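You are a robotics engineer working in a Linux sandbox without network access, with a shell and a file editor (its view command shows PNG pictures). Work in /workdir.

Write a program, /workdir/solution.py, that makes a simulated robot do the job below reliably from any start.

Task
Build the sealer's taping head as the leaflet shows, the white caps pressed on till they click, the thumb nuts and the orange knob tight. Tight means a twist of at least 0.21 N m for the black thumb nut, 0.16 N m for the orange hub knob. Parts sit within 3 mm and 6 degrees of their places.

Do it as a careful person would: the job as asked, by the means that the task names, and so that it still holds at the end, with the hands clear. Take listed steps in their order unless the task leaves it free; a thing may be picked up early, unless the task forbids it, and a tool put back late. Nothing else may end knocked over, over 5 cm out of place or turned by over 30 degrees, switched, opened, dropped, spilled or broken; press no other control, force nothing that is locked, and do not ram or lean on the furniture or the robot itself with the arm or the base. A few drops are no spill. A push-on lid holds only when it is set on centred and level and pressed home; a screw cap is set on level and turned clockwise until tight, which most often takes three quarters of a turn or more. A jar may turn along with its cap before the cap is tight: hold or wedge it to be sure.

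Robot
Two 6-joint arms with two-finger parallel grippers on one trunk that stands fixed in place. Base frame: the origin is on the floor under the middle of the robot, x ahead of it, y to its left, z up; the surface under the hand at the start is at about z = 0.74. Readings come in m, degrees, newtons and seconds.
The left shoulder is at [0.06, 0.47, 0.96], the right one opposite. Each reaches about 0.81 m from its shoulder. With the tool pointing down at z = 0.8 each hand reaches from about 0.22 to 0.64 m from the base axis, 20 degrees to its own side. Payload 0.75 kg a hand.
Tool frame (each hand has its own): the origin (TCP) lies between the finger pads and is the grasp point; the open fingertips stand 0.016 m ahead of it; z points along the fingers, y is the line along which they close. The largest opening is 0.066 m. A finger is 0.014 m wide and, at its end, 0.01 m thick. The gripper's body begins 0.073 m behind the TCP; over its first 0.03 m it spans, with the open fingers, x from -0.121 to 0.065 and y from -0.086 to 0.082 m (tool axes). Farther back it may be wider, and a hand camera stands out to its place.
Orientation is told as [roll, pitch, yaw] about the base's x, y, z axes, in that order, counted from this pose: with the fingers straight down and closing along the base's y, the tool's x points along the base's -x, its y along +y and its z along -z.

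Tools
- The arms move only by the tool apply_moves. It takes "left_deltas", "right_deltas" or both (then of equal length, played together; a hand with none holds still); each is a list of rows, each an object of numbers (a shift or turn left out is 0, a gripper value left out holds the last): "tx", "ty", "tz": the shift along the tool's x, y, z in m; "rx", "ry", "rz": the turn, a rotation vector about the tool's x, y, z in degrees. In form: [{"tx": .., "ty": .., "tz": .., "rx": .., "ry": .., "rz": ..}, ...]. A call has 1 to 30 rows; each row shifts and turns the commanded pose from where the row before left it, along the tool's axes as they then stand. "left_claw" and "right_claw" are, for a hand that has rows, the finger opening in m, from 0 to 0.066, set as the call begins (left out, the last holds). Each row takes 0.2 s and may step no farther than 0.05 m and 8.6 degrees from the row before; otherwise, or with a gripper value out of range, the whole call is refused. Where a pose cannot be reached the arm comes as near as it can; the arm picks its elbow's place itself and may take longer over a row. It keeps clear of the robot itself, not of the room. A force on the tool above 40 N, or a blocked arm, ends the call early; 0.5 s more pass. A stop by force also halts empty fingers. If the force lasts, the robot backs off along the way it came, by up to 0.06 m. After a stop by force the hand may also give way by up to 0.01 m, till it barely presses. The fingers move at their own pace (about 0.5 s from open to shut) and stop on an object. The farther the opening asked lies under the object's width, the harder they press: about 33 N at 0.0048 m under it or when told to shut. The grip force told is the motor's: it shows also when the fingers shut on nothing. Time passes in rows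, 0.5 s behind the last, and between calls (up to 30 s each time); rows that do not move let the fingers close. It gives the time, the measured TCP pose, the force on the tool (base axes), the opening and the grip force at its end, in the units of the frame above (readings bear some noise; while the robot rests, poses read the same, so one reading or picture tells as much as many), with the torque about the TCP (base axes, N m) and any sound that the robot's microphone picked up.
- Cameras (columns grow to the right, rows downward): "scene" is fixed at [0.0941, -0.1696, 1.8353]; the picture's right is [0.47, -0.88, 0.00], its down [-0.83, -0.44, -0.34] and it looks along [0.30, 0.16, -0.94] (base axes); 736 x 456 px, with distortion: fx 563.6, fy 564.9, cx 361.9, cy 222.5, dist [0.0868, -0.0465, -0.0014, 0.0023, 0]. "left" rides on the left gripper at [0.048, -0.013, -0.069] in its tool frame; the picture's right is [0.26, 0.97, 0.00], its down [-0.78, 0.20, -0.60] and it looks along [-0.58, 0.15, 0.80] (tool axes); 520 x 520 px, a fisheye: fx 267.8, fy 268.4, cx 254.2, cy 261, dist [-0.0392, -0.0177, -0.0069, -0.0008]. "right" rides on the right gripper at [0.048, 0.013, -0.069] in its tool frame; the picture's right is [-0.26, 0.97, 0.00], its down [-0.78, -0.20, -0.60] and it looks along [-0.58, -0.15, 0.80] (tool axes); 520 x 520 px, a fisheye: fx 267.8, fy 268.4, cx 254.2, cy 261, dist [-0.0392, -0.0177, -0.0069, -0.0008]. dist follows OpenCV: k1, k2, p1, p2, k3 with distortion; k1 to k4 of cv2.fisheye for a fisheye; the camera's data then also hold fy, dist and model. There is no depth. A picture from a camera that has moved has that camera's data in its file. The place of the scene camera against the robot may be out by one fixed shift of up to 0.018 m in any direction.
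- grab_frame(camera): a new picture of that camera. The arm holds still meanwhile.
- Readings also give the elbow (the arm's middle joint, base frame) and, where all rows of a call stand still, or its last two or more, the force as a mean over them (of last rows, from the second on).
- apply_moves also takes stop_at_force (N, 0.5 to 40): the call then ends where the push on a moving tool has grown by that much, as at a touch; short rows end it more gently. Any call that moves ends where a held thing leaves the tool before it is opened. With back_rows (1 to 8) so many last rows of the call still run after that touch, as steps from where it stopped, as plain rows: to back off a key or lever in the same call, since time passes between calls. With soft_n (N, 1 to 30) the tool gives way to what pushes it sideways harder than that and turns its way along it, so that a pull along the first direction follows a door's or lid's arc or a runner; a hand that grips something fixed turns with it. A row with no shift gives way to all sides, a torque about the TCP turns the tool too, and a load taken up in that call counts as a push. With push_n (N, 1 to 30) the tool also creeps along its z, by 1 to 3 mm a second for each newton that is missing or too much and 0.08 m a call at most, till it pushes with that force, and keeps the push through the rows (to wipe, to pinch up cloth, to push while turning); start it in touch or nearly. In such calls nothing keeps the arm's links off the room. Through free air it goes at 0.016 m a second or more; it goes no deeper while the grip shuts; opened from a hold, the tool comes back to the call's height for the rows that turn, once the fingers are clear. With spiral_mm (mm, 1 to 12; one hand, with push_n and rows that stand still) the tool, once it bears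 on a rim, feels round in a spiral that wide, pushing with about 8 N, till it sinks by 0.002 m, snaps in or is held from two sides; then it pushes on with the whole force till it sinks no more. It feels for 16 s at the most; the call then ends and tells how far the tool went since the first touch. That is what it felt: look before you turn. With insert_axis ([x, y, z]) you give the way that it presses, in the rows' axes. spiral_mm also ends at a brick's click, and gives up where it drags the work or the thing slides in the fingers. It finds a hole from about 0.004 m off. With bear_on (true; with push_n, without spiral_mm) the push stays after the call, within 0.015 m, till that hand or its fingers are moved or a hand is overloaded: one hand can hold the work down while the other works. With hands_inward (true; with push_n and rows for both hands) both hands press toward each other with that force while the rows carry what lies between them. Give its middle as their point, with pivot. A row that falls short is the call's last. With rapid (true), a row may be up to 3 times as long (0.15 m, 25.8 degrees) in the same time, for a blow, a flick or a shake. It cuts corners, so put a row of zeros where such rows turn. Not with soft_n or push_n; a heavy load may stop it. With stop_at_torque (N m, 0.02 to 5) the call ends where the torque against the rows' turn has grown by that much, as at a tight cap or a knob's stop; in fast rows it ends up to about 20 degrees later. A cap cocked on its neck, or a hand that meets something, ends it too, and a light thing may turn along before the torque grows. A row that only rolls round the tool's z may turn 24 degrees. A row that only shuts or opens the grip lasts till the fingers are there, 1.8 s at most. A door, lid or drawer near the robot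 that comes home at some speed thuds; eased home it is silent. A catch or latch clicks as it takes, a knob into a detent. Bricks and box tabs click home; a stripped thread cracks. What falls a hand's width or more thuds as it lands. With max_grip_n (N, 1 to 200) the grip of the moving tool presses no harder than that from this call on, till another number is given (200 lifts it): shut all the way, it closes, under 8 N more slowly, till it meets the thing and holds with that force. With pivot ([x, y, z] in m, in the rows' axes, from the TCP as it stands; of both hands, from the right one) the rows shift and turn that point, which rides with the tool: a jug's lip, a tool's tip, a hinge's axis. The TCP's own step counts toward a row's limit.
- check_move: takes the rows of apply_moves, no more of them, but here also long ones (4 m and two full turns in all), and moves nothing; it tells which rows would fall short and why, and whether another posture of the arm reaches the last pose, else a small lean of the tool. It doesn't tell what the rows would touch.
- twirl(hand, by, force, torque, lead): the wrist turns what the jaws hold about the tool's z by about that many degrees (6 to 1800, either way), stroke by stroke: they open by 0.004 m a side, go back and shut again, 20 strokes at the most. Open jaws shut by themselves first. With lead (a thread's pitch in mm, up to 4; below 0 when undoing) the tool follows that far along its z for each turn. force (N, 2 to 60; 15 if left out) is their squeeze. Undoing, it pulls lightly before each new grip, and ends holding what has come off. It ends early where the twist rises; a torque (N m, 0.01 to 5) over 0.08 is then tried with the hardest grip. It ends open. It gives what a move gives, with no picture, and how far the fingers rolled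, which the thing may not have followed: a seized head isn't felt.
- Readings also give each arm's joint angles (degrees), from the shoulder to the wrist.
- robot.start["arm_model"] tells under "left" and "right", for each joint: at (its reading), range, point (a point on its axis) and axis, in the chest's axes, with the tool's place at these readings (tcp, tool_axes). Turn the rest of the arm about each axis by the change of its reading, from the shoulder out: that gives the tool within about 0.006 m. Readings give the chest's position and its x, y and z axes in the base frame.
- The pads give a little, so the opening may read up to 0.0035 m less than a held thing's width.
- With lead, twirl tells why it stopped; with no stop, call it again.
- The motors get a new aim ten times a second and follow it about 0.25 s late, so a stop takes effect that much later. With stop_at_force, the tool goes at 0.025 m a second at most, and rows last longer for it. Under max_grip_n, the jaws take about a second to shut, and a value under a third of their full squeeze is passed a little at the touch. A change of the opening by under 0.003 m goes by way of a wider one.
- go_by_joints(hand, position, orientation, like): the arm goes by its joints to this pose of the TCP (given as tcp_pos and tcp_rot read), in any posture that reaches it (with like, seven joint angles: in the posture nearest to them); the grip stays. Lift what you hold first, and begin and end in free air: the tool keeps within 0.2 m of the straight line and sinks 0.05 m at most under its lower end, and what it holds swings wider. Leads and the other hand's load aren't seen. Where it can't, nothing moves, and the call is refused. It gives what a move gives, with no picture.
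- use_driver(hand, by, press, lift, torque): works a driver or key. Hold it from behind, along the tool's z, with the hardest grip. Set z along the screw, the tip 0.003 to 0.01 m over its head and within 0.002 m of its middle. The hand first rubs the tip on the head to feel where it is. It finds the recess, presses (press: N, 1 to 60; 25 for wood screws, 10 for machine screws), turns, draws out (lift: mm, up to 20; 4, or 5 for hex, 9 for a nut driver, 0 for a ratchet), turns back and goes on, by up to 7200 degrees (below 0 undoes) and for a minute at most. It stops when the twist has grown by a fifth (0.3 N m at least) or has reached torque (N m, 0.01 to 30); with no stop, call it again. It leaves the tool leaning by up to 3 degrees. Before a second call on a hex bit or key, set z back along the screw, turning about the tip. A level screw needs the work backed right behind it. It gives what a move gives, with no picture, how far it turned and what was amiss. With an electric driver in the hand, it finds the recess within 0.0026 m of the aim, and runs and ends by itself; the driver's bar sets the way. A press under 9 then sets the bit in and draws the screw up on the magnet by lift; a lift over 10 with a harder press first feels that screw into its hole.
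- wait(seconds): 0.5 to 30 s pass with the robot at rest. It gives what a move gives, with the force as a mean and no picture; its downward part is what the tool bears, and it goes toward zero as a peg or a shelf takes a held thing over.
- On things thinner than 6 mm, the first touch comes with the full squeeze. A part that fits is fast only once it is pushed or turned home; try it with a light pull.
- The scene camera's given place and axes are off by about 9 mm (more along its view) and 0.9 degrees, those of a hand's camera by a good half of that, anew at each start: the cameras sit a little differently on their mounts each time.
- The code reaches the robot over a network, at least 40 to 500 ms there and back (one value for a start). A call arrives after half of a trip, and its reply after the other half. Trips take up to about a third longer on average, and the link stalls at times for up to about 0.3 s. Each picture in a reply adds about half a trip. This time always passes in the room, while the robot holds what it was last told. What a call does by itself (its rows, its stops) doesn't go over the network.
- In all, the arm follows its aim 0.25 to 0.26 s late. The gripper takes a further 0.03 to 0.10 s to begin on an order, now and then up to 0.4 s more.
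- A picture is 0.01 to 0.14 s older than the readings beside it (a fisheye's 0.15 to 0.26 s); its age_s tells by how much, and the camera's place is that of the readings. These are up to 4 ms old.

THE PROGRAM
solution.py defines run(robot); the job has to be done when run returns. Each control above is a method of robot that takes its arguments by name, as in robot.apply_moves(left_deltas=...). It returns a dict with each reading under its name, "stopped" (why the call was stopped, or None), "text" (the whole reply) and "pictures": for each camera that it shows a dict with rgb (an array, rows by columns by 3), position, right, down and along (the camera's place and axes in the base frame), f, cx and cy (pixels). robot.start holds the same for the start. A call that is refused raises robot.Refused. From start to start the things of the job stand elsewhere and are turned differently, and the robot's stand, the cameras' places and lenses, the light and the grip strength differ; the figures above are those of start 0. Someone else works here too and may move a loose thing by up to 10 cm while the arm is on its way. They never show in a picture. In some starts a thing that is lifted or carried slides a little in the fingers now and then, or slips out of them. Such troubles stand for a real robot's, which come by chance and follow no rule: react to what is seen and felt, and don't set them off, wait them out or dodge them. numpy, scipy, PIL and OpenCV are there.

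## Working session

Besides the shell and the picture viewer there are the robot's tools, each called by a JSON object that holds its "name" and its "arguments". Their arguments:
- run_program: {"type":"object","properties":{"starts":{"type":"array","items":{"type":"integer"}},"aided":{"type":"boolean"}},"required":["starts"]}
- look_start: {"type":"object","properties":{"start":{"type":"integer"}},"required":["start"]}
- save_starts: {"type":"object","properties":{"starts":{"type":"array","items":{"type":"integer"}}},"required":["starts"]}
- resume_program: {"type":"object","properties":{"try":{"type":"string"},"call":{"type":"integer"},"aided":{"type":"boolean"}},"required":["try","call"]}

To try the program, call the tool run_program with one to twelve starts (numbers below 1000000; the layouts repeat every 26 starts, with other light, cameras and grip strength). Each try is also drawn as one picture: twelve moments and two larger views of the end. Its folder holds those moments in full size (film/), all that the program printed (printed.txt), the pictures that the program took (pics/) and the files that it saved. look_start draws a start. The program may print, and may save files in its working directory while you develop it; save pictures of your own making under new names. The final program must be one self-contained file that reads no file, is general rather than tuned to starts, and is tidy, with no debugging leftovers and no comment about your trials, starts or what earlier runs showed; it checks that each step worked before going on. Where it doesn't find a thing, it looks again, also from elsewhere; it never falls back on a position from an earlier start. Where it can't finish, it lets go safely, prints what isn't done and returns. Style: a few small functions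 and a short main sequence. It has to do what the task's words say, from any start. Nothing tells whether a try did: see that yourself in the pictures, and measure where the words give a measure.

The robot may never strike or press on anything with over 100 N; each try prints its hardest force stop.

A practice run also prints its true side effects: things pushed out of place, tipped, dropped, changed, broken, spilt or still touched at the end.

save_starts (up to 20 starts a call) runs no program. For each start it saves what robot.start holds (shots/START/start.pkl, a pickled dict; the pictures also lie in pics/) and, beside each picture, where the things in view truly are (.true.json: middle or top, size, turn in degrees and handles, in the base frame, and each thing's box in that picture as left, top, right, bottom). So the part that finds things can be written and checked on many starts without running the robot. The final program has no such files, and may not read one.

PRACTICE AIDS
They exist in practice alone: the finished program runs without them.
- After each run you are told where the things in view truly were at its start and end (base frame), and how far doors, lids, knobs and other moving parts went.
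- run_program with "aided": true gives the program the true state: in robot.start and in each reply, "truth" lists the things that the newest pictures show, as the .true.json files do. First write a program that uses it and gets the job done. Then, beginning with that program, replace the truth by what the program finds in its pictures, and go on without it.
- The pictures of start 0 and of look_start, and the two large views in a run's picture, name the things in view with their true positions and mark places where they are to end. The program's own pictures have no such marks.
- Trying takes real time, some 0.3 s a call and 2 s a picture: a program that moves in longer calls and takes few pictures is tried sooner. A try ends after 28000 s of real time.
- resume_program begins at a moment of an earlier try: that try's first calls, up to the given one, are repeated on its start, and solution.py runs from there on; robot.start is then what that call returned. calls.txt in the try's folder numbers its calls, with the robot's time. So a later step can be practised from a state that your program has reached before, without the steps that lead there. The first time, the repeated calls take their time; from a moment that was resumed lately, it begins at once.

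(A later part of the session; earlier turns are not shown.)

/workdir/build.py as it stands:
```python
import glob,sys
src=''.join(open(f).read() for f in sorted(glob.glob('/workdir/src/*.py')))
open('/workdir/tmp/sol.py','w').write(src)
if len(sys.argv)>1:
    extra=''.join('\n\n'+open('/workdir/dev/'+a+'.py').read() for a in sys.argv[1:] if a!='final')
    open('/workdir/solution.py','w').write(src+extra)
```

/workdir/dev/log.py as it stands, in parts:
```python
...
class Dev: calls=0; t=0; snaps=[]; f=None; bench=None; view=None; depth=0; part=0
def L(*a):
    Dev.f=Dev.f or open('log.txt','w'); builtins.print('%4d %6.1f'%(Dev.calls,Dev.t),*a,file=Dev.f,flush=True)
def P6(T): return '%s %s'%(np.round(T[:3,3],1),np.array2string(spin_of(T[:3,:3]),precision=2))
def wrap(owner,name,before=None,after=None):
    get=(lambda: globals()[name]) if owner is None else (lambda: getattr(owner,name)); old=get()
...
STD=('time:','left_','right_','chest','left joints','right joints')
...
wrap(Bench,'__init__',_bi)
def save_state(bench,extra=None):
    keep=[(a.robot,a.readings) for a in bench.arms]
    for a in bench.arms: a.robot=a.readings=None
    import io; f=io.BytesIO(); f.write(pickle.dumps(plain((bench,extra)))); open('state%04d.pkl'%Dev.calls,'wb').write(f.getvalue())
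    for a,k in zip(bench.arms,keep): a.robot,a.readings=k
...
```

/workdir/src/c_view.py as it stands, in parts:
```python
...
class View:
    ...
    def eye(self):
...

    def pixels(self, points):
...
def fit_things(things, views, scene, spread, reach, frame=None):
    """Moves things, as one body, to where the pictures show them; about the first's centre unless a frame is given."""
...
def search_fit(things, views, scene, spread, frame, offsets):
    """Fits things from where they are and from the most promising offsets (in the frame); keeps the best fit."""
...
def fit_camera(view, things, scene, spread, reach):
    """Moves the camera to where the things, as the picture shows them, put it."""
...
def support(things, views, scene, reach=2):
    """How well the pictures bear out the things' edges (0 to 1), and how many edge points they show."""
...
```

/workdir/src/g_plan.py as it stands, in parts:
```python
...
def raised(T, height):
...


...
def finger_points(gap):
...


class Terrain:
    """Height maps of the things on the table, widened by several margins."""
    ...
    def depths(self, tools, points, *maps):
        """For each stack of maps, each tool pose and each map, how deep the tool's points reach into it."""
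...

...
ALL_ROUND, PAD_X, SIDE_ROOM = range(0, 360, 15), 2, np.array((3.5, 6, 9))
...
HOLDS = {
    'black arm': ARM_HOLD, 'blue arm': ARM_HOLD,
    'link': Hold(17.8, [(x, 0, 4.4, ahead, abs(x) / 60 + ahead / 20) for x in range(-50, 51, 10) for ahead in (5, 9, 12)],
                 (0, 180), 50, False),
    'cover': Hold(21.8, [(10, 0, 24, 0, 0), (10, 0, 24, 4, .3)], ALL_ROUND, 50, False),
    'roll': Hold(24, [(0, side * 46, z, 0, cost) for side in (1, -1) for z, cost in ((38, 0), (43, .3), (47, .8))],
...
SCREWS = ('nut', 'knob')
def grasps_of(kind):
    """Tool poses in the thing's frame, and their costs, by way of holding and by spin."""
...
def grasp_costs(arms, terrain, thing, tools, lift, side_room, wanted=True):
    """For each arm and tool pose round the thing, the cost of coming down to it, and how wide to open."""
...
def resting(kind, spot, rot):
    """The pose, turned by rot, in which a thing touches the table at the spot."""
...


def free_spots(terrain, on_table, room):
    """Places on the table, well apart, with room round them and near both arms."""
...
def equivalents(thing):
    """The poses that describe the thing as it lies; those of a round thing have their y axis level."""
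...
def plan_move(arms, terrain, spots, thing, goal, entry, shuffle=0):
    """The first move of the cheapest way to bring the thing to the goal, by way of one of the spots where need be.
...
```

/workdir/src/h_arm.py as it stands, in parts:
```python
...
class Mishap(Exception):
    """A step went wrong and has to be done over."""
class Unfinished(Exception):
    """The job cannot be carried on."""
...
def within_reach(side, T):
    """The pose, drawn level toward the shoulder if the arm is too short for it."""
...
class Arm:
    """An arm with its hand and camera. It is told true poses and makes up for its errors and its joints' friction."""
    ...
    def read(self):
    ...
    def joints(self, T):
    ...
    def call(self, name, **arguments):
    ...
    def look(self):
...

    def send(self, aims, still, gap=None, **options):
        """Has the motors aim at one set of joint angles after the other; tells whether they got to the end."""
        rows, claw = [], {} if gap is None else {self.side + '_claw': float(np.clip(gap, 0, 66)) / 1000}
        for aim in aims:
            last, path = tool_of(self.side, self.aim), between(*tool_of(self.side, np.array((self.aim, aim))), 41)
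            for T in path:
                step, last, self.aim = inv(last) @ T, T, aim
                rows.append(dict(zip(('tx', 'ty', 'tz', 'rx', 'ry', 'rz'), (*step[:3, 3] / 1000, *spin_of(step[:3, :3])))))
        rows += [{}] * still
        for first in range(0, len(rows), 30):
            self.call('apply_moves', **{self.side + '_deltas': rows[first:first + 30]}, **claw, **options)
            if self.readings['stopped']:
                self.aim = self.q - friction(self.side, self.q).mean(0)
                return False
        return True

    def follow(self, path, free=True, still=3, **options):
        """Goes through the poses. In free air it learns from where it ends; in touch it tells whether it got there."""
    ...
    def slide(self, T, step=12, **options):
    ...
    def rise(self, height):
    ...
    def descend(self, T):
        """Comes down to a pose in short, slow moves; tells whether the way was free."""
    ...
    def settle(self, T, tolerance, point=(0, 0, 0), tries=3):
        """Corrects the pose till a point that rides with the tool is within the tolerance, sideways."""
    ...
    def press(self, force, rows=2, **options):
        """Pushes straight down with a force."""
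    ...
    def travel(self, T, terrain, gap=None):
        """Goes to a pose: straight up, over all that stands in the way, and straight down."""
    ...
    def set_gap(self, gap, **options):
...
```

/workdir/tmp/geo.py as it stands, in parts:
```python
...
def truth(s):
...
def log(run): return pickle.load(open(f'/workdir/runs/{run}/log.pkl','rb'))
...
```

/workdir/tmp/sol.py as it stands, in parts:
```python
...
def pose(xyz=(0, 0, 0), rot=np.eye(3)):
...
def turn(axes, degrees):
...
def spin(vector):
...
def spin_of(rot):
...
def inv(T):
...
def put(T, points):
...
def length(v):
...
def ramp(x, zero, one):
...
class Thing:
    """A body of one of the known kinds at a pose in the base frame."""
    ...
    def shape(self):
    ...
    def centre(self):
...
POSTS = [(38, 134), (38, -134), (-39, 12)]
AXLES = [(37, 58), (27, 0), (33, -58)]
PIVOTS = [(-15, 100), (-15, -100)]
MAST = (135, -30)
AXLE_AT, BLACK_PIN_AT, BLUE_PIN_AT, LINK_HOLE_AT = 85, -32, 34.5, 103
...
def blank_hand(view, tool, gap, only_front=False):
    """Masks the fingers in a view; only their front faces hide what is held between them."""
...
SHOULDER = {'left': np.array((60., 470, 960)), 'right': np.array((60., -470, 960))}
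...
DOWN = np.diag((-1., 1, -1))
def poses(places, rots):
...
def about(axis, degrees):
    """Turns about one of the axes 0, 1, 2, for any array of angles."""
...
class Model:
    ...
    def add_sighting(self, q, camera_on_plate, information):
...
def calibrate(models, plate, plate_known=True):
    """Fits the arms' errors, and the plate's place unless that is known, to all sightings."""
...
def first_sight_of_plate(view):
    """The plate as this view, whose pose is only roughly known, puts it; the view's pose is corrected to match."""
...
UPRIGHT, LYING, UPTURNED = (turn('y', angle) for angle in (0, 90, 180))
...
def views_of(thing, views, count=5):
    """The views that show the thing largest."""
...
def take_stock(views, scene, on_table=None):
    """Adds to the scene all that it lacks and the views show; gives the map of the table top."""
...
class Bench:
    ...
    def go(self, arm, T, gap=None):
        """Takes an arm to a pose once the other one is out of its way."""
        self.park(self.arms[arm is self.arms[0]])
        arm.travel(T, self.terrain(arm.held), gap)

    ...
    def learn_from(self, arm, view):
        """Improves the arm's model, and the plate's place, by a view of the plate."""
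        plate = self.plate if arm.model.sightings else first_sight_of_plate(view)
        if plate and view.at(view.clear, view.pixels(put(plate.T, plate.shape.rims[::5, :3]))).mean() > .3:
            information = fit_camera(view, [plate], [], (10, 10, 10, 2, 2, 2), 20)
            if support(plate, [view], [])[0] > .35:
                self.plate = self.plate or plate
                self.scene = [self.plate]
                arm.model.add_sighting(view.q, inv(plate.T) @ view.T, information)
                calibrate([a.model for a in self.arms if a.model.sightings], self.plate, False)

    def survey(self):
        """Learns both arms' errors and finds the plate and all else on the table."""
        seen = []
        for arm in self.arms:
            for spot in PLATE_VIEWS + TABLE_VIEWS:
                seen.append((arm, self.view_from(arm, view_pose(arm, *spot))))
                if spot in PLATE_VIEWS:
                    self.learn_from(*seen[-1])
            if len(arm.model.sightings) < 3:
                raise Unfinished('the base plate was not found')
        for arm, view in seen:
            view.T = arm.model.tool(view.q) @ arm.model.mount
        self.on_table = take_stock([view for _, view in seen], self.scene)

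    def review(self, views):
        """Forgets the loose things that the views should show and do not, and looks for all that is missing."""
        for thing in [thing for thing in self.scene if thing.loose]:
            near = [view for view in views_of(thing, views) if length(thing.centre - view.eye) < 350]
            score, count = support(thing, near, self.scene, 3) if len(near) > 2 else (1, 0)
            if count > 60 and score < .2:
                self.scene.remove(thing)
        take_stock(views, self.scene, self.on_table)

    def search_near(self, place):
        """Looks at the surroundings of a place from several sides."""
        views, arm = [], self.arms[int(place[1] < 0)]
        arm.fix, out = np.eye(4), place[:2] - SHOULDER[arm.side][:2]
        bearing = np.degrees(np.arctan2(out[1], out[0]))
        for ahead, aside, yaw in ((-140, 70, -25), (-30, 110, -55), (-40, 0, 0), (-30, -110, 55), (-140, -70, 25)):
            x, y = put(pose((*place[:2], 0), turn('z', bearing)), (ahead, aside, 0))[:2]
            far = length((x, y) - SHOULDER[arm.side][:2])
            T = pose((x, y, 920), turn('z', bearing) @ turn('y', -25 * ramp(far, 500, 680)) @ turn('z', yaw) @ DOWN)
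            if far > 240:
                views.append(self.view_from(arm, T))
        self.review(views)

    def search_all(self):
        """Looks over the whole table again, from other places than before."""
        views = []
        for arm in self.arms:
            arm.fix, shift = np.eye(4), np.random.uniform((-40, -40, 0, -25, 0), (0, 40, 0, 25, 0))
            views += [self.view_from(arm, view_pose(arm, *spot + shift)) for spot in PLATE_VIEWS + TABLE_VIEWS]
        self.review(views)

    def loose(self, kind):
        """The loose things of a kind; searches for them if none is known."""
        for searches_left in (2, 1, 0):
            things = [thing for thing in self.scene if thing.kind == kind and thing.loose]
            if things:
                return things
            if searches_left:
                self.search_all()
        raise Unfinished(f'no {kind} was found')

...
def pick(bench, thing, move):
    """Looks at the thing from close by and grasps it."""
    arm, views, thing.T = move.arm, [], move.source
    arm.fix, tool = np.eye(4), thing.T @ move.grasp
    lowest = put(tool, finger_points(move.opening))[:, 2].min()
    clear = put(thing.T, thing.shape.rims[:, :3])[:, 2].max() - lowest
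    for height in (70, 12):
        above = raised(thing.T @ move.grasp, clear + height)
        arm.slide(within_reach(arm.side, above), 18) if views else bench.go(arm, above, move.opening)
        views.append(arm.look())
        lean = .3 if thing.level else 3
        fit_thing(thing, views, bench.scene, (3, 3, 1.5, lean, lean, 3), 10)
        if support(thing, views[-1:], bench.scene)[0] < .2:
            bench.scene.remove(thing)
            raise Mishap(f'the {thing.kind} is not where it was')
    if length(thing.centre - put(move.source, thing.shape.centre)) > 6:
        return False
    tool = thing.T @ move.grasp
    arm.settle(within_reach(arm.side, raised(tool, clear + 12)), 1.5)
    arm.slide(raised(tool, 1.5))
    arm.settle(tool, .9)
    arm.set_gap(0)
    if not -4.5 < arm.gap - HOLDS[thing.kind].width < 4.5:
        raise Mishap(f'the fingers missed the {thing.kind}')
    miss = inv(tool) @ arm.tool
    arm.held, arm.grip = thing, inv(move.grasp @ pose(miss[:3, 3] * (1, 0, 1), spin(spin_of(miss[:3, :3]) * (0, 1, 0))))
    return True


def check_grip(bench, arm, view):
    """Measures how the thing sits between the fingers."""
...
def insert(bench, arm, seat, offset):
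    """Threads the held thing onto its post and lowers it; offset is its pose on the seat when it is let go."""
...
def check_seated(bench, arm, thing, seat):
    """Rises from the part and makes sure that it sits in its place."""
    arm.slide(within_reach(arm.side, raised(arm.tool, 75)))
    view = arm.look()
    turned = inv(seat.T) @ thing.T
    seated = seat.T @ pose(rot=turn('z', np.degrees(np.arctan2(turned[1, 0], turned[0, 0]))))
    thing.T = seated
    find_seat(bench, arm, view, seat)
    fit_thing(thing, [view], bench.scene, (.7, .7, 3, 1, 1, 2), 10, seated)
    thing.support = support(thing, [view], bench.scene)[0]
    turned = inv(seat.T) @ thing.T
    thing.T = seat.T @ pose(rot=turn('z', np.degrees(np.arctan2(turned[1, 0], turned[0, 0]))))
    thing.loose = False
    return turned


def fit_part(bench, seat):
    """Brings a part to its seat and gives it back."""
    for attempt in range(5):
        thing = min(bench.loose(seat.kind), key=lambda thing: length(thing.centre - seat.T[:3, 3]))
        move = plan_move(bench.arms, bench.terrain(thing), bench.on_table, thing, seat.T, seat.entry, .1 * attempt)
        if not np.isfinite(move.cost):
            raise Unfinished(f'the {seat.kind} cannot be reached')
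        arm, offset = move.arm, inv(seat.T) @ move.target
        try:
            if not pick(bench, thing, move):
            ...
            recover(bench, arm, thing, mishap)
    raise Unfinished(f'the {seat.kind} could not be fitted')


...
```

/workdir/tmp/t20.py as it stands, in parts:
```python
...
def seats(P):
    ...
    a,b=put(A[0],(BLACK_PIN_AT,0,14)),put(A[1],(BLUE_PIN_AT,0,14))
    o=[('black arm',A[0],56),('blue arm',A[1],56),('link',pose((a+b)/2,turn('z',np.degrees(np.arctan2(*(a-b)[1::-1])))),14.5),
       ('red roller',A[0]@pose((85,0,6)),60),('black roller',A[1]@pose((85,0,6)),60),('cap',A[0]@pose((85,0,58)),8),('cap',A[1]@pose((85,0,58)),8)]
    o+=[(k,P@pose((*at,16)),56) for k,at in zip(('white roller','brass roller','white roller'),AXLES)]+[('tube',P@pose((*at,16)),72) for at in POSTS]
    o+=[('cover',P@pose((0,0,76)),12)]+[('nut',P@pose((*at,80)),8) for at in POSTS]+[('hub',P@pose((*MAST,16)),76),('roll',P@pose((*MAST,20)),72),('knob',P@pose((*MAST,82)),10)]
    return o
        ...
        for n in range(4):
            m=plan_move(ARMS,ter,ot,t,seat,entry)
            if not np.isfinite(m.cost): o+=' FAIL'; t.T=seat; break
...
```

```bash
cd /workdir; cat > src/i_bench.py <<'E'


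# ---------------------------------------------------------------- the bench and what lies on it

# Poses of the left hand (x, y, z, yaw, tilt; the right one's are their mirror images) that show the plate and the table.
PLATE_VIEWS = [(330, 90, 960, 0, 0), (400, 0, 960, -45, 20), (430, 140, 930, -90, 0), (400, 200, 920, -60, 35),
               (420, 60, 930, 20, 25), (520, 90, 960, -20, 20), (330, 260, 960, 0, 0)]
TABLE_VIEWS = [(520, 260, 960, 0, 5), (640, 240, 960, -20, 30), (660, 420, 960, 0, 22), (660, 600, 960, 0, 22),
               (520, 600, 960, 0, 0), (520, 430, 960, 0, 0), (330, 430, 960, 0, 0), (330, 600, 960, 0, 0)]


def view_pose(arm, x, y, z, yaw, tilt):
    side = np.sign(SHOULDER[arm.side][1])
    return pose((x, side * y, z), turn('z', side * yaw) @ turn('y', -tilt) @ DOWN)


def yaw_of(T):
    return np.degrees(np.arctan2(T[1, 0], T[0, 0]))


class Seat:
    """A part's place on its hosts, and how far it slides down its post to get there."""

    def __init__(self, kind, hosts, xyz, entry, yaw=0):
        self.kind, self.hosts, self.entry, self.local = kind, hosts, entry, pose(xyz, turn('z', yaw))
        self.part = Thing(kind, self.T)
        self.part.loose = False

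    @property
    def pins(self):
        return [put(host.T, (at, 0, 14)) for host, at in zip(self.hosts, (BLACK_PIN_AT, BLUE_PIN_AT))]

    @property
    def T(self):
        if self.kind != 'link':
            return self.hosts[0].T @ self.local
        left, right = self.pins
        return pose((left + right) / 2, turn('z', np.degrees(np.arctan2(*(left - right)[1::-1]))))


def leaflet_steps(plate):
    """The seats of all parts in the leaflet's order."""
    swings = [Seat(kind, [plate], (*at, 16), 55.7, yaw)
              for kind, at, yaw in zip(('black arm', 'blue arm'), PIVOTS, (212, 148))]
    black, blue = ([seat.part] for seat in swings)
    return [*swings, Seat('link', black + blue, (0, 0, 0), 14.5),
            Seat('red roller', black, (AXLE_AT, 0, 6), 51.6), Seat('black roller', blue, (AXLE_AT, 0, 6), 51.6),
            *(Seat('cap', swing, (AXLE_AT, 0, 58), 7.6) for swing in (black, blue)),
            *(Seat(f'{colour} roller', [plate], (*at, 16), 55.6) for colour, at in zip(('white', 'brass', 'white'), AXLES)),
            *(Seat('tube', [plate], (*at, 16), 71.7) for at in POSTS),
            Seat('cover', [plate], (0, 0, 76), 11.7),
            *(Seat('nut', [plate], (*at, 80), 7.7) for at in POSTS),
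            Seat('hub', [plate], (*MAST, 16), 75.5), Seat('roll', [plate], (*MAST, 20), 41.2),
            Seat('knob', [plate], (*MAST, 81.6), 9.9)]


class Bench:
    """The two arms, the scene (all things known, with their poses) and the seats of the parts."""

    def __init__(self, robot):
        readings = dict(robot.start)
        self.arms = [Arm(robot, side, readings) for side in SHOULDER]
        self.scene, self.seats, self.plate, self.on_table = [], [], None, None

    def terrain(self, without=None):
        return Terrain([thing for thing in self.scene if thing is not without])

    def spots(self, thing):
        """Free places for the thing on the table, away from the work."""
        taken = Terrain([other for other in self.scene + [seat.part for seat in self.seats] if other is not thing])
        return free_spots(taken, self.on_table, length(thing.shape.rims[:, :2] - thing.shape.centre[:2]).max())

    def park(self, arm):
        if length(arm.tool[:3, 3] - arm.home[:3, 3]) > 40:
            arm.travel(arm.home, self.terrain(arm.held))

    def go(self, arm, T, gap=None):
        """Takes an arm to a pose once the other one is out of its way."""
        self.park(self.arms[arm is self.arms[0]])
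        arm.travel(T, self.terrain(arm.held), gap)

    def view_from(self, arm, T):
        self.go(arm, T, 66)
        return arm.look()

    def learn_from(self, arm, view):
        """Improves the arm's model, and the plate's place, by a view of the plate."""
        plate = self.plate if arm.model.sightings else first_sight_of_plate(view)
        if plate and view.at(view.clear, view.pixels(put(plate.T, plate.shape.rims[::5, :3]))).mean() > .3:
            information = fit_camera(view, [plate], [], (10, 10, 10, 2, 2, 2), 20)
            if support([plate], [view], [])[0] > .35:
                self.plate = self.plate or plate
                self.scene = [self.plate]
                arm.model.add_sighting(view.q, inv(plate.T) @ view.T, information)
                calibrate([a.model for a in self.arms if a.model.sightings], self.plate, False)

    def survey(self):
        """Learns both arms' errors and finds the plate and all else on the table."""
        seen = []
        for arm in self.arms:
            for spot in PLATE_VIEWS + TABLE_VIEWS:
                seen.append((arm, self.view_from(arm, view_pose(arm, *spot))))
                if spot in PLATE_VIEWS:
                    self.learn_from(*seen[-1])
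            if len(arm.model.sightings) < 3:
                raise Unfinished('the base plate was not found')
        for arm, view in seen:
            view.T = arm.model.tool(view.q) @ arm.model.mount
        self.on_table = take_stock([view for _, view in seen], self.scene)
        self.seats = leaflet_steps(self.plate)

    def review(self, views):
        """Forgets the loose things that the views should show and do not, and looks for all that is missing."""
        for thing in [thing for thing in self.scene if thing.loose]:
            near = [view for view in views_of(thing, views) if length(thing.centre - view.eye) < 350]
            score, count = support([thing], near, self.scene, 3) if len(near) > 2 else (1, 0)
            if count > 60 and score < .2:
                self.scene.remove(thing)
        take_stock(views, self.scene, self.on_table)

    def search_near(self, place):
        """Looks at the surroundings of a place from several sides."""
        views, arm = [], self.arms[int(place[1] < 0)]
        arm.fix, out = np.eye(4), place[:2] - SHOULDER[arm.side][:2]
        bearing = np.degrees(np.arctan2(out[1], out[0]))
        for ahead, aside, yaw in ((-140, 70, -25), (-30, 110, -55), (-40, 0, 0), (-30, -110, 55), (-140, -70, 25)):
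            x, y = put(pose((*place[:2], 0), turn('z', bearing)), (ahead, aside, 0))[:2]
            far = length((x, y) - SHOULDER[arm.side][:2])
            T = pose((x, y, 920), turn('z', bearing) @ turn('y', -25 * ramp(far, 500, 680)) @ turn('z', yaw) @ DOWN)
            if far > 240:
                views.append(self.view_from(arm, T))
        self.review(views)

    def search_all(self):
        """Looks over the whole table again, from other places than before."""
        views = []
        for arm in self.arms:
            arm.fix, shift = np.eye(4), np.random.uniform((-40, -40, 0, -25, 0), (0, 40, 0, 25, 0))
            views += [self.view_from(arm, view_pose(arm, *spot + shift)) for spot in PLATE_VIEWS + TABLE_VIEWS]
        self.review(views)

    def loose(self, kind):
        """The loose things of a kind; searches for them if none is known."""
        for searches_left in (2, 1, 0):
            things = [thing for thing in self.scene if thing.kind == kind and thing.loose]
            if things:
                return things
            if searches_left:
                self.search_all()
        raise Unfinished(f'no {kind} was found')

    def look_at_work(self, arm):
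        """Takes a picture, and measures in it what the hand holds, where the hand is and how the swing arms stand."""
        view = arm.look()
        if arm.held:
            arm.check_grip(view)
        start, covers = view.T, [seat.part for seat in self.seats if seat.kind == 'cover' and seat.part in self.scene]
        fit_camera(view, [self.plate, *covers], self.scene, (2, 2, 2, .3, .3, .3), 5)
        arm.fix = view.T @ inv(start) @ arm.fix
        if arm.held:
            arm.held.T = view.T @ inv(start) @ arm.held.T
        return view

    def measure_swing(self, swing, views):
        """Finds how far a swing arm, with all that rides on it, is turned on its pivot."""
        riders = [seat.part for seat in self.seats if seat.hosts == [swing] and seat.part in self.scene]
        if support([swing, *riders], views, self.scene)[1] > 40:
            search_fit([swing, *riders], views, self.scene, (.02, .02, .02, .01, .01, 3), swing.T,
                       [pose(rot=turn('z', yaw)) for yaw in (-12, -9, -6, -3, 3, 6, 9, 12)])
        for seat in self.seats:
            if swing in seat.hosts:
                seat.part.T = seat.T
E
python3 - <<'E'
p='/workdir/src/h_arm.py'; s=open(p).read()
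s=s.replace('''    def send(self, aims''','''    def check_grip(self, view):
        """Measures how the held thing sits between the fingers."""
        thing, tool = self.held, view.T @ inv(self.model.mount)
        thing.T, pads = tool @ self.grip, tool @ pose((PAD_X, 0, 8))
        slips = [pose((x, 0, z), turn('y', angle)) for x, z in ((0, 0), (3, 0), (-3, 0), (0, 4), (0, 9)) for angle in (0, 6, -6, 14, -14)]
        blank_hand(view, tool, self.gap, only_front=True)
        thing.support = search_fit([thing], [view], [], (1.5, .5, 1.5, 1, 3, 2), pads, slips[1:])
        blank_hand(view, tool, self.gap)
        self.grip = inv(tool) @ thing.T

    def send(self, aims''')
open(p,'w').write(s)
E
cat > src/j_skills.py <<'E'


# ---------------------------------------------------------------- picking and placing

def grip(arm, kind):
    """Shuts the fingers and makes sure that they hold a thing of this kind."""
    arm.set_gap(0)
    if not -6 < arm.gap - HOLDS[kind].width < 4.5:
        raise Mishap(f'the fingers missed the {kind}')


def let_go(arm):
    arm.held.T = arm.tool @ arm.grip
    arm.set_gap(HOLDS[arm.held.kind].width + 2 * SIDE_ROOM[0])
    arm.held = None


def pick(bench, move):
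    """Looks at the thing from close by and grasps it; does not if it lies too far from where the move expects it."""
    arm, thing, views = move.arm, move.thing, []
    arm.fix, thing.T = np.eye(4), move.source
    lowest = put(thing.T @ move.grasp, finger_points(move.opening))[:, 2].min()
    clear = put(thing.T, thing.shape.rims[:, :3])[:, 2].max() - lowest
    for height in (70, 12):
        above = within_reach(arm.side, raised(thing.T @ move.grasp, clear + height))
        arm.slide(above, 18, still=4) if views else bench.go(arm, above, move.opening)
        views.append(arm.look())
        lean = .3 if thing.level else 3
        fit_things([thing], views, bench.scene, (3, 3, 1.5, lean, lean, 3), 10)
        if support([thing], views[-1:], bench.scene)[0] < .2:
            bench.scene.remove(thing)
            raise Mishap(f'the {thing.kind} is not where it was')
    if length(thing.centre - put(move.source, thing.shape.centre)) > 6:
        return False
    tool = thing.T @ move.grasp
    arm.settle(within_reach(arm.side, raised(tool, clear + 12)), 2)
    if not arm.descend(tool):
        raise Mishap(f'something is in the way of the fingers at the {thing.kind}')
    arm.settle(tool, 1.5, tries=2)
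    grip(arm, thing.kind)
    miss = inv(tool) @ arm.tool
    arm.held, arm.grip = thing, inv(move.grasp @ pose(miss[:3, 3] * (1, 0, 1), spin(spin_of(miss[:3, :3]) * (0, 1, 0))))
    return True


def at_rest(thing):
    """The pose in which a thing that is let go on the table comes to rest."""
    axis = thing.T[:3, 2]
    if axis[2] > .7:
        return resting(thing.kind, thing.centre[:2], turn('z', yaw_of(thing.T)))
    return resting(thing.kind, thing.centre[:2], turn('z', np.degrees(np.arctan2(axis[1], axis[0]))) @ LYING)


def put_down(bench, arm, target):
    """Sets the held thing on the table."""
    thing = arm.held
    bench.go(arm, raised(target, 25) @ inv(arm.grip))
    arm.check_grip(arm.look())
    arm.descend(raised(target, 6) @ inv(arm.grip))
    arm.slide(raised(arm.tool, target[2, 3] - (arm.tool @ arm.grip)[2, 3] - 1), 3, free=False)
    let_go(arm)
    thing.T, thing.level = at_rest(thing), True
    arm.rise(40)


def set_aside(bench, arm):
    """Puts the held thing down, as it is held, wherever the arm can."""
    thing, grasp, terrain = arm.held, inv(arm.grip), bench.terrain(arm.held)
    thing.T = arm.tool @ arm.grip
    targets = np.array([resting(thing.kind, spot, turn('z', yaw) @ at_rest(thing)[:3, :3])
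                        for spot in bench.spots(thing) for yaw in range(0, 360, 20)]).reshape(-1, 4, 4)
    cost = [grasp_costs([arm], terrain, Thing(thing.kind, T), (T @ grasp)[None], 30, SIDE_ROOM[:1])[0].min() for T in targets]
    if not np.isfinite(cost).any():
        raise Unfinished(f'there is no room to put the {thing.kind} down')
    put_down(bench, arm, targets[np.argmin(cost)])


def height_on(seat, arm):
    return (inv(seat.T) @ arm.tool @ arm.grip)[2, 3]


def aim_at(bench, arm, seat, offset):
    """Brings the held thing right over its post, by sight; offset is its pose on the seat when it is let go."""
    def at(height):
        return raised(seat.T @ offset, height - offset[2, 3]) @ inv(arm.grip)

    terrain = bench.terrain(arm.held)
    top = max(seat.entry, terrain.depths(seat.T[None], arm.held.shape.skin, [terrain.heights])[0].max())
    arm.fix, views = np.eye(4), []
    bench.go(arm, at(top + 26))
    for height in (top + 12, seat.entry + 3):
        views.append(bench.look_at_work(arm))
        for host in seat.hosts:
            if host is not bench.plate:
                bench.measure_swing(host, views)
        arm.slide(at(max(height, top + 3)), 5, still=4)
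    arm.settle(at(top + 3), .9, arm.grip[:3, 3])
    return arm.descend(at(seat.entry + 2))


def thread_on(bench, arm, seat, offset):
    """Gets the held thing's hole onto its post, by feel where sight is not enough."""
    for width in (3, 4, 6):
        aim_at(bench, arm, seat, offset)
        arm.slide(raised(arm.tool, seat.entry - 6 - height_on(seat, arm)), 3, free=False)
        if height_on(seat, arm) > seat.entry - 3:
            arm.press(8, spiral_mm=width)
        if height_on(seat, arm) < seat.entry - 2:
            return
        arm.rise(25)
    raise Mishap(f'the {seat.kind} did not go onto its post')


def lower(arm, seat, drop):
    """Slides the held thing down its post."""
    while (before := height_on(seat, arm)) > drop + 1.5:
        arm.slide(raised(arm.tool, max(-16, drop - 1 - before)), 5, free=False, still=1)
        if height_on(seat, arm) > before - 2:
            break


def check_seated(bench, arm, thing, seat):
    """Rises from the part and makes sure that it sits in its place."""
    arm.rise(75)
    arm.set_gap(66)
    views = [bench.look_at_work(arm)]
    thing.T = seat.T @ pose(rot=turn('z', yaw_of(inv(seat.T) @ thing.T)))
    swings = seat.part is seat.hosts[0] or 'arm' in seat.kind
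    others = [raised(np.eye(4), height) for height in np.arange(4, seat.entry + 12, 4)]
    others += [pose(rot=turn('z', yaw)) for yaw in (-8, -4, 4, 8) if swings]
    thing.support = search_fit([thing], views, bench.scene, (.7, .7, 3, 1.5, 1.5, 2), thing.T, others)
    off = inv(seat.T) @ thing.T
    lifted = (put(off, thing.shape.rims[:, :3]) - thing.shape.rims[:, :3])[:, 2].max()
    bench.report = off, lifted
    if thing.support < .2:
        bench.scene.remove(thing)
        raise Mishap(f'the {seat.kind} is not on its post')
    if lifted > 3.5:
        thing.level = False
        return False
    bench.scene[bench.scene.index(thing)] = seat.part
    seat.part.T = seat.T @ pose(rot=turn('z', yaw_of(off) * (seat.kind not in ('cover', 'link'))))
    return True


def press_cap(arm, seat):
    arm.press(25, 10)


def screw_down(bench, arm, seat):
    thing, grasp = arm.held, inv(arm.grip)
    terrain = bench.terrain(thing)
    start = arm.tool @ arm.grip
    start = raised(seat.T @ pose(rot=turn('z', yaw_of(inv(seat.T) @ start))), height_on(seat, arm))
    yaws = np.arange(0, -241, -15)
    tools = start @ poses((0, 0, 0), about(2, yaws)) @ grasp
    cost = grasp_costs([arm], terrain, Thing(seat.kind, start), tools, 20, SIDE_ROOM[:1])[0][0]
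    count = max(np.cumprod(np.isfinite(cost)).sum(), 5)
    if seat.kind == 'knob':
        count = (count - 1) // 4 * 4 + 1
    if arm.tool[2, 2] < -.997 and seat.local[1, 3] > 100:
        for k in range(3):
            arm.call('twirl', hand=arm.side, by=1080, force=15, torque=.3, lead=1.25)
            L('TWIRL', height_on(seat, arm), arm.readings['text'])
            if 'rose' in arm.readings['text'] or 'tight' in arm.readings['text']:
                break
        arm.aim = arm.q
        return
    for stroke in range(16):
        h0, t0 = height_on(seat, arm), yaw_of(arm.tool @ arm.grip)
        tools = raised(seat.T @ pose(rot=turn('z', yaw_of(inv(seat.T) @ start))), h0) @ poses(np.outer(yaws[:count], (0, 0, 1.25 / 360)), about(2, yaws[:count])) @ grasp
        done = not arm.follow(tools[1:], free=False, still=1, stop_at_torque=.3)
        L('STROKE', stroke, 'of', yaws[count - 1], 'h %.1f > %.1f' % (h0, height_on(seat, arm)), 'turned %.0f' % ((t0 - yaw_of(arm.tool @ arm.grip)) % 360), done)
        arm.set_gap(HOLDS[seat.kind].width + 9)
        arm.look()
        if done and stroke > 12:
            return
        turned = int(round((yaw_of(start) - yaw_of(arm.tool @ arm.grip)) % 360 / 15))
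        arm.follow(tools[min(turned, count - 1)::-1])
        arm.settle(tools[0], 1.2, arm.grip[:3, 3], 2)
        grip(arm, seat.kind)


def carry_out(bench, move, seat=None):
    """Makes one move; tells whether it has put the part on the seat."""
    arm, thing = move.arm, move.thing
    offset = seat and inv(seat.T) @ move.target
    try:
        if not pick(bench, move):
            return False
        if not (seat and move.final):
            put_down(bench, arm, move.target)
            return False
        thread_on(bench, arm, seat, offset)
        if seat.kind in SCREWS:
            screw_down(bench, arm, seat)
        elif seat.kind == 'cap':
            press_cap(arm, seat)
        else:
            lower(arm, seat, offset[2, 3])
        let_go(arm)
        return check_seated(bench, arm, thing, seat)
    except Mishap as mishap:
        recover(bench, arm, thing, mishap)
        return False


def recover(bench, arm, thing, mishap):
    """Empties the hand after a mishap and finds out where things are."""
    if arm.held and arm.gap > HOLDS[thing.kind].width - 6:
        set_aside(bench, arm)
        return
    if arm.held:
        arm.held = None
        bench.scene.remove(thing)
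        thing.T = arm.tool @ arm.grip
    arm.set_gap(max(arm.gap, HOLDS[thing.kind].width + 7))
    bench.search_near(thing.centre)


def is_shut_in(bench, thing, newcomer):
    """Whether the newcomer would touch the thing or keep the fingers from it."""
    points = put(thing.T, thing.shape.skin[::5])
    beside = length(points[:, None, :2] - put(newcomer.T, newcomer.shape.rims[::2, :3])[:, :2]).min()
    if beside > 60:
        return False
    terrain = Terrain([other for other in bench.scene if other is not thing] + [newcomer])
    cost = min(grasp_costs(bench.arms, terrain, Thing(thing.kind, T), T @ grasps_of(thing.kind)[0], 30, SIDE_ROOM)[0].min()
               for T in equivalents(thing))
    return beside < 8 or cost > 1.5


def move_away(bench, thing):
    """Takes a loose thing to a free place on the table."""
    spots, terrain = bench.spots(thing), bench.terrain(thing)
    goals = [resting(thing.kind, spot, turn('z', yaw_of(thing.T))) for spot in spots]
    goals.sort(key=lambda goal: length(goal[:3, 3] - thing.centre))
    move = min((plan_move(bench.arms, terrain, spots, thing, goal, 0) for goal in goals[:3]), key=lambda move: move.cost)
    if np.isfinite(move.cost):
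        carry_out(bench, move)


def fit_part(bench, seat):
    """Brings a part to its seat."""
    for attempt in range(8):
        moves = [plan_move(bench.arms, bench.terrain(thing), bench.spots(thing), thing, seat.T, seat.entry, .1 * attempt)
                 for thing in bench.loose(seat.kind)]
        move = min(moves, key=lambda move: move.cost + length(move.thing.centre - seat.T[:3, 3]) / 400)
        others = [thing for thing in bench.scene if thing.loose and thing is not move.thing]
        in_the_way = [thing for thing in others if is_shut_in(bench, thing, seat.part)] if attempt < 4 else []
        if not np.isfinite(move.cost):
            in_the_way += sorted(others, key=lambda thing: length(thing.centre - move.thing.centre) - thing.shape.radius)[:1]
        if in_the_way:
            move_away(bench, in_the_way[0])
        elif carry_out(bench, move, seat):
            return
    raise Unfinished(f'the {seat.kind} could not be fitted')
E
python3 - <<'E'
p='/workdir/dev/log.py'; s=open(p).read()
a=s.index("STD=("); b=s.index("def save_state")
s=s[:a]+'''STD=('time:','left_','right_','chest','left joints','right joints','stops so far','truth')
def f1(a): return '['+' '.join('%.1f'%x for x in np.ravel(a))+']'
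def f2(a): return '['+' '.join('%.2f'%x for x in np.ravel(a))+']'
def P6(T): return f1(T[:3,3])+f1(spin_of(T[:3,:3]))
def FT(arm): return 'F'+f1(arm.readings[arm.side+'_force'])+' T'+f2(arm.readings[arm.side+'_torque'])
def _call(r,s,arm,name,**k):
    Dev.calls+=1; R=arm.readings; Dev.t=R['time']
    odd=[l for l in R['text'].split('\\n') if l and not l.startswith(STD)] if name!='grab_frame' else []
    opt=' '.join('%s=%s'%(a,np.round(b,3) if not isinstance(b,str) else b) for a,b in k.items() if 'deltas' not in a and a!='insert_axis')
    if name!='grab_frame' and (odd or R['stopped'] or 'push' in opt or 'claw=0.0 ' in opt+' '): L('  call',opt,'gap %.1f'%arm.gap,'grip',R[arm.side+'_finger_force'],FT(arm),' | '.join(odd).replace('; the commanded pose is now the measured one','').replace(' (the readings are from after the stop)',''))
    if odd and not getattr(Dev,'keys',0) and 'sound' in ' '.join(odd): Dev.keys=1; L('KEYS',list(R))
    if R['stopped']: L('  .',[l for l in R['text'].split('\\n') if l.startswith('stops so far')])
wrap(Arm,'call',after=_call)
def _look(v,s,arm):
    v.n=Dev.calls; v.side=arm.side; v.gap=arm.gap; v.mount=arm.model.mount; p=dict(arm.readings['pictures'][arm.side]); p['rgb']=cv2.imencode('.jpg',p['rgb'],[1,95,cv2.IMWRITE_JPEG_SAMPLING_FACTOR,cv2.IMWRITE_JPEG_SAMPLING_FACTOR_444])[1]
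    pickle.dump(dict(pic=p,T=v.T,side=arm.side,gap=arm.gap,mount=v.mount,q=v.q,gain=v.gain,truth=arm.readings.get('truth')),open('v%04d.pkl'%v.n,'wb'))
wrap(Arm,'look',after=_look)
def _fol(r,s,arm,path,free=True,**k):
    T=path[-1]; p=arm.grip[:3,3] if arm.held else (0,0,0); e=put(arm.tool,p)-put(T,p)
    L('   %s %s n%d to %s miss %s%s %s'%(arm.side[0],'free' if free else 'touch',len(path),f1(put(T,p)),f1(e),f1(spin_of(arm.tool[:3,:3]@T[:3,:3].T)),FT(arm)))
    pickle.dump(dict(n=Dev.calls,t=Dev.t,side=arm.side,free=free,held=arm.held and arm.held.kind,q0=s[0],aim0=s[1],bias0=s[2],target=arm.joints(np.array(path)),q=arm.q,aim=arm.aim,sent=Dev.sent,k=k,way=arm.landing[0],ok=r),open('moves.pkl','ab'))
wrap(Arm,'follow',lambda arm,*a,**k:(arm.q,arm.aim,arm.bias.copy()),_fol)
wrap(Arm,'send',lambda arm,aims,*a,**k:setattr(Dev,'sent',np.array(aims)))
def snap(tag,views,things,T0,scene):
    pickle.dump(dict(tag=tag,views=[(v.n,v.T) for v in views],ks=[scene.index(t) for t in things if t in scene],T0=T0,scene=[(t.kind,t.T,t.loose) for t in scene]),open('snaps.pkl','ab'))
def _ft0(things,*a,**k): Dev.depth+=1; return things[0].T
def _ft(r,T0,things,views,scene,spread,a=None,b=None):
    Dev.depth-=1
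    if Dev.depth: return
    thing=things[0]; frame=a if isinstance(a,np.ndarray) else b
    F=pose(thing.centre) if frame is None else frame; d=inv(F)@thing.T@inv(T0)@F; s=support(things,views[-1:],scene)
    L('  fit',thing.kind,'v%d'%views[-1].n,'moved',P6(d),'sup %.2f/%d'%s,'at',f1(thing.centre),'yaw %.1f'%yaw_of(thing.T) if 'arm' in thing.kind else ''); snap('fit' if scene else 'grip',views,things,T0,scene or Dev.bench.scene)
wrap(None,'fit_things',_ft0,_ft); wrap(None,'search_fit',_ft0,_ft)
def _fc(r,T0,view,things,scene,spread,reach):
    if Dev.depth: return
    p=put(view.T,(0,0,120)); d=view.T@inv(T0); L('  cam v%d'%view.n,'moved',f1(put(d,p)-p)+f2(spin_of(d[:3,:3])),'sup',*['%.2f/%d'%support([t],[view],scene) for t in things]); snap('cam',[view],things,T0,scene)
wrap(None,'fit_camera',lambda v,*a:v.T,_fc)
def describe(t): return '%s(%.0f %.0f %.0f t%.0f%s s%.2f)'%(t.kind,*t.centre,np.degrees(np.arccos(np.clip(t.T[2,2],-1,1))),'L' if t.level else '',t.support)
def _in(*a,**k): Dev.depth+=1; return time.process_time(),list(Dev.bench.scene) if Dev.bench else []
def _ts(r,s,views,scene,*a):
    Dev.depth-=1; L('stock %.0fs'%(time.process_time()-s[0]),len(scene),' '.join(describe(t) for t in scene if t not in s[1]))
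    pickle.dump(dict(views=[(v.n,v.T) for v in views],scene=[(t.kind,t.T,t.loose,t.level) for t in scene],before=[(t.kind,t.T,t.loose,t.level) for t in s[1]],on_table=r),open('stock%04d.pkl'%Dev.calls,'wb'))
wrap(None,'take_stock',_in,_ts)
def _out(*a,**k): Dev.depth-=1
wrap(None,'first_sight_of_plate',_in,_out)
def tiltof(T): return np.degrees(np.arccos(np.clip(-T[2,2],-1,1)))*(1 if T[2,0]<=0 else -1)
def _pm(b,m,seat=None): L('MOVE',describe(m.thing),m.arm.side,'cost %.1f open %.0f tilt %.0f>%.0f'%(m.cost,m.opening,tiltof(m.source@m.grasp),tiltof(m.target@m.grasp)),'tcp',f1(m.grasp[:3,3]),'final' if m.final and seat else 'via',f1(m.target[:3,3]))
wrap(None,'carry_out',_pm)
def note(name,owner=None): wrap(owner,name,lambda *a,**k:L(' '+name.upper(),*[x for x in a if isinstance(x,Exception)],*[describe(x) for x in a if isinstance(x,Thing) and name=='move_away']))
for n in('put_down','aim_at','lower','recover','move_away','set_aside','check_seated'): note(n)
for n in('search_near','search_all'): note(n,Bench)
wrap(None,'check_seated',after=lambda r,s,b,a,t,seat:L('SEATED' if r else 'NOT SEATED',t.kind,P6(b.report[0]),'lifted %.1f sup %.2f'%(b.report[1],t.support)))
wrap(Arm,'press',after=lambda r,s,arm,*a,**k:L('  pressed to',f1((arm.tool@arm.grip)[:3,3] if arm.held else arm.tool[:3,3])))
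def _bi(b,robot): Dev.bench=b
wrap(Bench,'__init__',_bi)
'''+s[b:]
s=s.replace("def P6(T): return '%s %s'%(np.round(T[:3,3],1),np.array2string(spin_of(T[:3,:3]),precision=2))\n","")
open(p,'w').write(s)
E
cat > dev/try2.py <<'E'
def run(robot):
    try:
        bench=Bench(robot); bench.survey(); save_state(bench)
        late=bench.plate.T[1,3]>25 or abs(bench.plate.T[1,3])<25 and bench.plate.T[0,3]<400
        for seat in bench.seats[10:] if late else bench.seats[:10]:
            try: fit_part(bench,seat)
            except Unfinished as e:
                L('UNFINISHED',e)
                if seat.kind not in('nut','cap','white roller','brass roller','knob'): break
            save_state(bench)
            if Dev.t>1300: break
    except Exception: L(traceback.format_exc()); print(traceback.format_exc()[-300:])
E
cat > lg.sh <<'E'
#!/bin/bash
# lg.sh run from to [all]
awk -v a=$2 -v b=$3 '$1+0>=a && $1+0<=b' runs/$1/log.txt | sed "s/  */ /g; s/^ //; s/-0\.0\b/0/g; s/\b0\.0\b/0/g; s/\b0\././g; s/^\([0-9]*\) \([0-9]*\)\.[0-9]/\1 \2/" | if [ -z "$4" ]; then grep -v ' free n\| touch n'; else cat; fi | cut -c1-${W:-220}
E
python3 build.py log try2; sed -i 's/m=plan_move(ARMS,ter,ot,t,seat,entry)/m=plan_move(ARMS,ter,free_spots(ter,ot,length(t.shape.rims[:,:2]-t.shape.centre[:2]).max()),t,seat,entry)/; s/(\*MAST,20)),72)/(*MAST,20)),41)/' tmp/t20.py; cd tmp; python3 t20.py 5 6 13 16; cd ..; python3 - <<'E'
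import sys; sys.path.insert(0,'/workdir/tmp')
from geo import truth
import pickle,numpy as np
for s in range(26):
    try: print(s,[t['name'] for t in truth(s) if t['tilt']>20],end=' ')
    except Exception as e: print(s,e)
    print()
E
```

```text
5 [431. -51.] 17s  | black arm l0.0[-0>0] | blue arm l4.5[0>0] r2.5[-40>-40] | link l1.5[-10>-10] | red r0.0[0>0] | black r0.0[0>0] | cap FAIL | cap(180) FAIL | white r0.7[-20>-20] | brass r1.1[30>30] | white r0.1[10>10] | tube r2.3[40>40] | tube r0.0[-0>0] | tube r0.0[0>0] | cover l0.9[-30>-30] | nut r4.7[-30>-30] l0.2[0>0] | nut r0.1[0>0] | nut r1.5[20>20] | hub r0.9[30>30] | roll FAIL | knob r3.3[-30>-30]
6 [479.   0.] 26s  | black arm l0.0[0>0] | blue arm l6.1[-20>-20] l3.7[-40>-40] | link l1.4[-10>-10] | red r0.4[20>20] | black(108) r1.3[32>-40] | cap r2.4[20>20] | cap r0.5[-0>0] | white r4.6[50>50] | brass r1.3[30>30] | white r0.4[20>20] | tube r2.1[-0>0] l0.1[-10>-10] | tube r0.1[-10>-10] | tube FAIL | cover l0.8[20>20] | nut(90) r4.5[30>-40] l0.3[0>0] | nut r0.8[10>10] | nut(180) FAIL | hub r6.6[-40>-40] | roll FAIL | knob FAIL
13 [431. -50.] 7s  | black arm l0.0[0>0] | blue arm r0.0[0>0] | link l1.4[10>10] | red r0.0[-0>0] | black r0.0[0>0] | cap r1.4[-10>-10] | cap r0.5[0>0] | white r0.7[-20>-20] | brass r0.1[-10>-10] | white(90) r3.5[50>-40] | tube r2.2[40>40] | tube r0.0[-0>0] | tube r1.5[30>30] | cover l0.9[20>30] | nut r6.9[-26>-10] l0.2[0>0] | nut r0.1[0>0] | nut r4.9[40>40] | hub r0.9[30>30] | roll FAIL | knob(22) r4.6[-11>-30]
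16 [380.   0.] 14s  | black arm l0.0[-0>0] | blue arm l3.6[-0>0] l1.6[30>30] | link l0.7[-10>-10] | red r0.1[-10>-10] | black r0.1[10>10] | cap l2.4[-20>-20] | cap r0.5[-0>0] | white r0.9[-20>-20] | brass r0.1[-10>-10] | white r0.0[0>0] | tube r2.4[40>40] | tube(90) r3.7[-20>70] | tube r0.1[10>10] | cover l0.1[-3>-10] | nut r3.3[-20>-20] l0.6[20>20] | nut r0.1[0>0] | nut(90) r3.6[-30>40] r0.1[0>0] | hub r0.5[20>20] | roll l3.1[30>30] | knob r2.4[30>30]
0 [] 
1 [] 
2 [] 
3 [] 
4 [] 
5 ['axle cap'] 
6 ['black rubber roller'] 
7 [] 
8 ['spacer tube'] 
9 [] 
10 [] 
11 [] 
12 [] 
13 ['white guide roller'] 
14 ['spacer tube'] 
15 [] 
16 ['spacer tube'] 
17 ['white guide roller', 'white guide roller'] 
18 ['white guide roller'] 
19 ['knurled brass roller', 'spacer tube', 'spacer tube'] 
20 ['axle cap', 'white guide roller'] 
21 ['white guide roller'] 
22 ['knurled brass roller'] 
23 [] 
24 [] 
25 [] 
```

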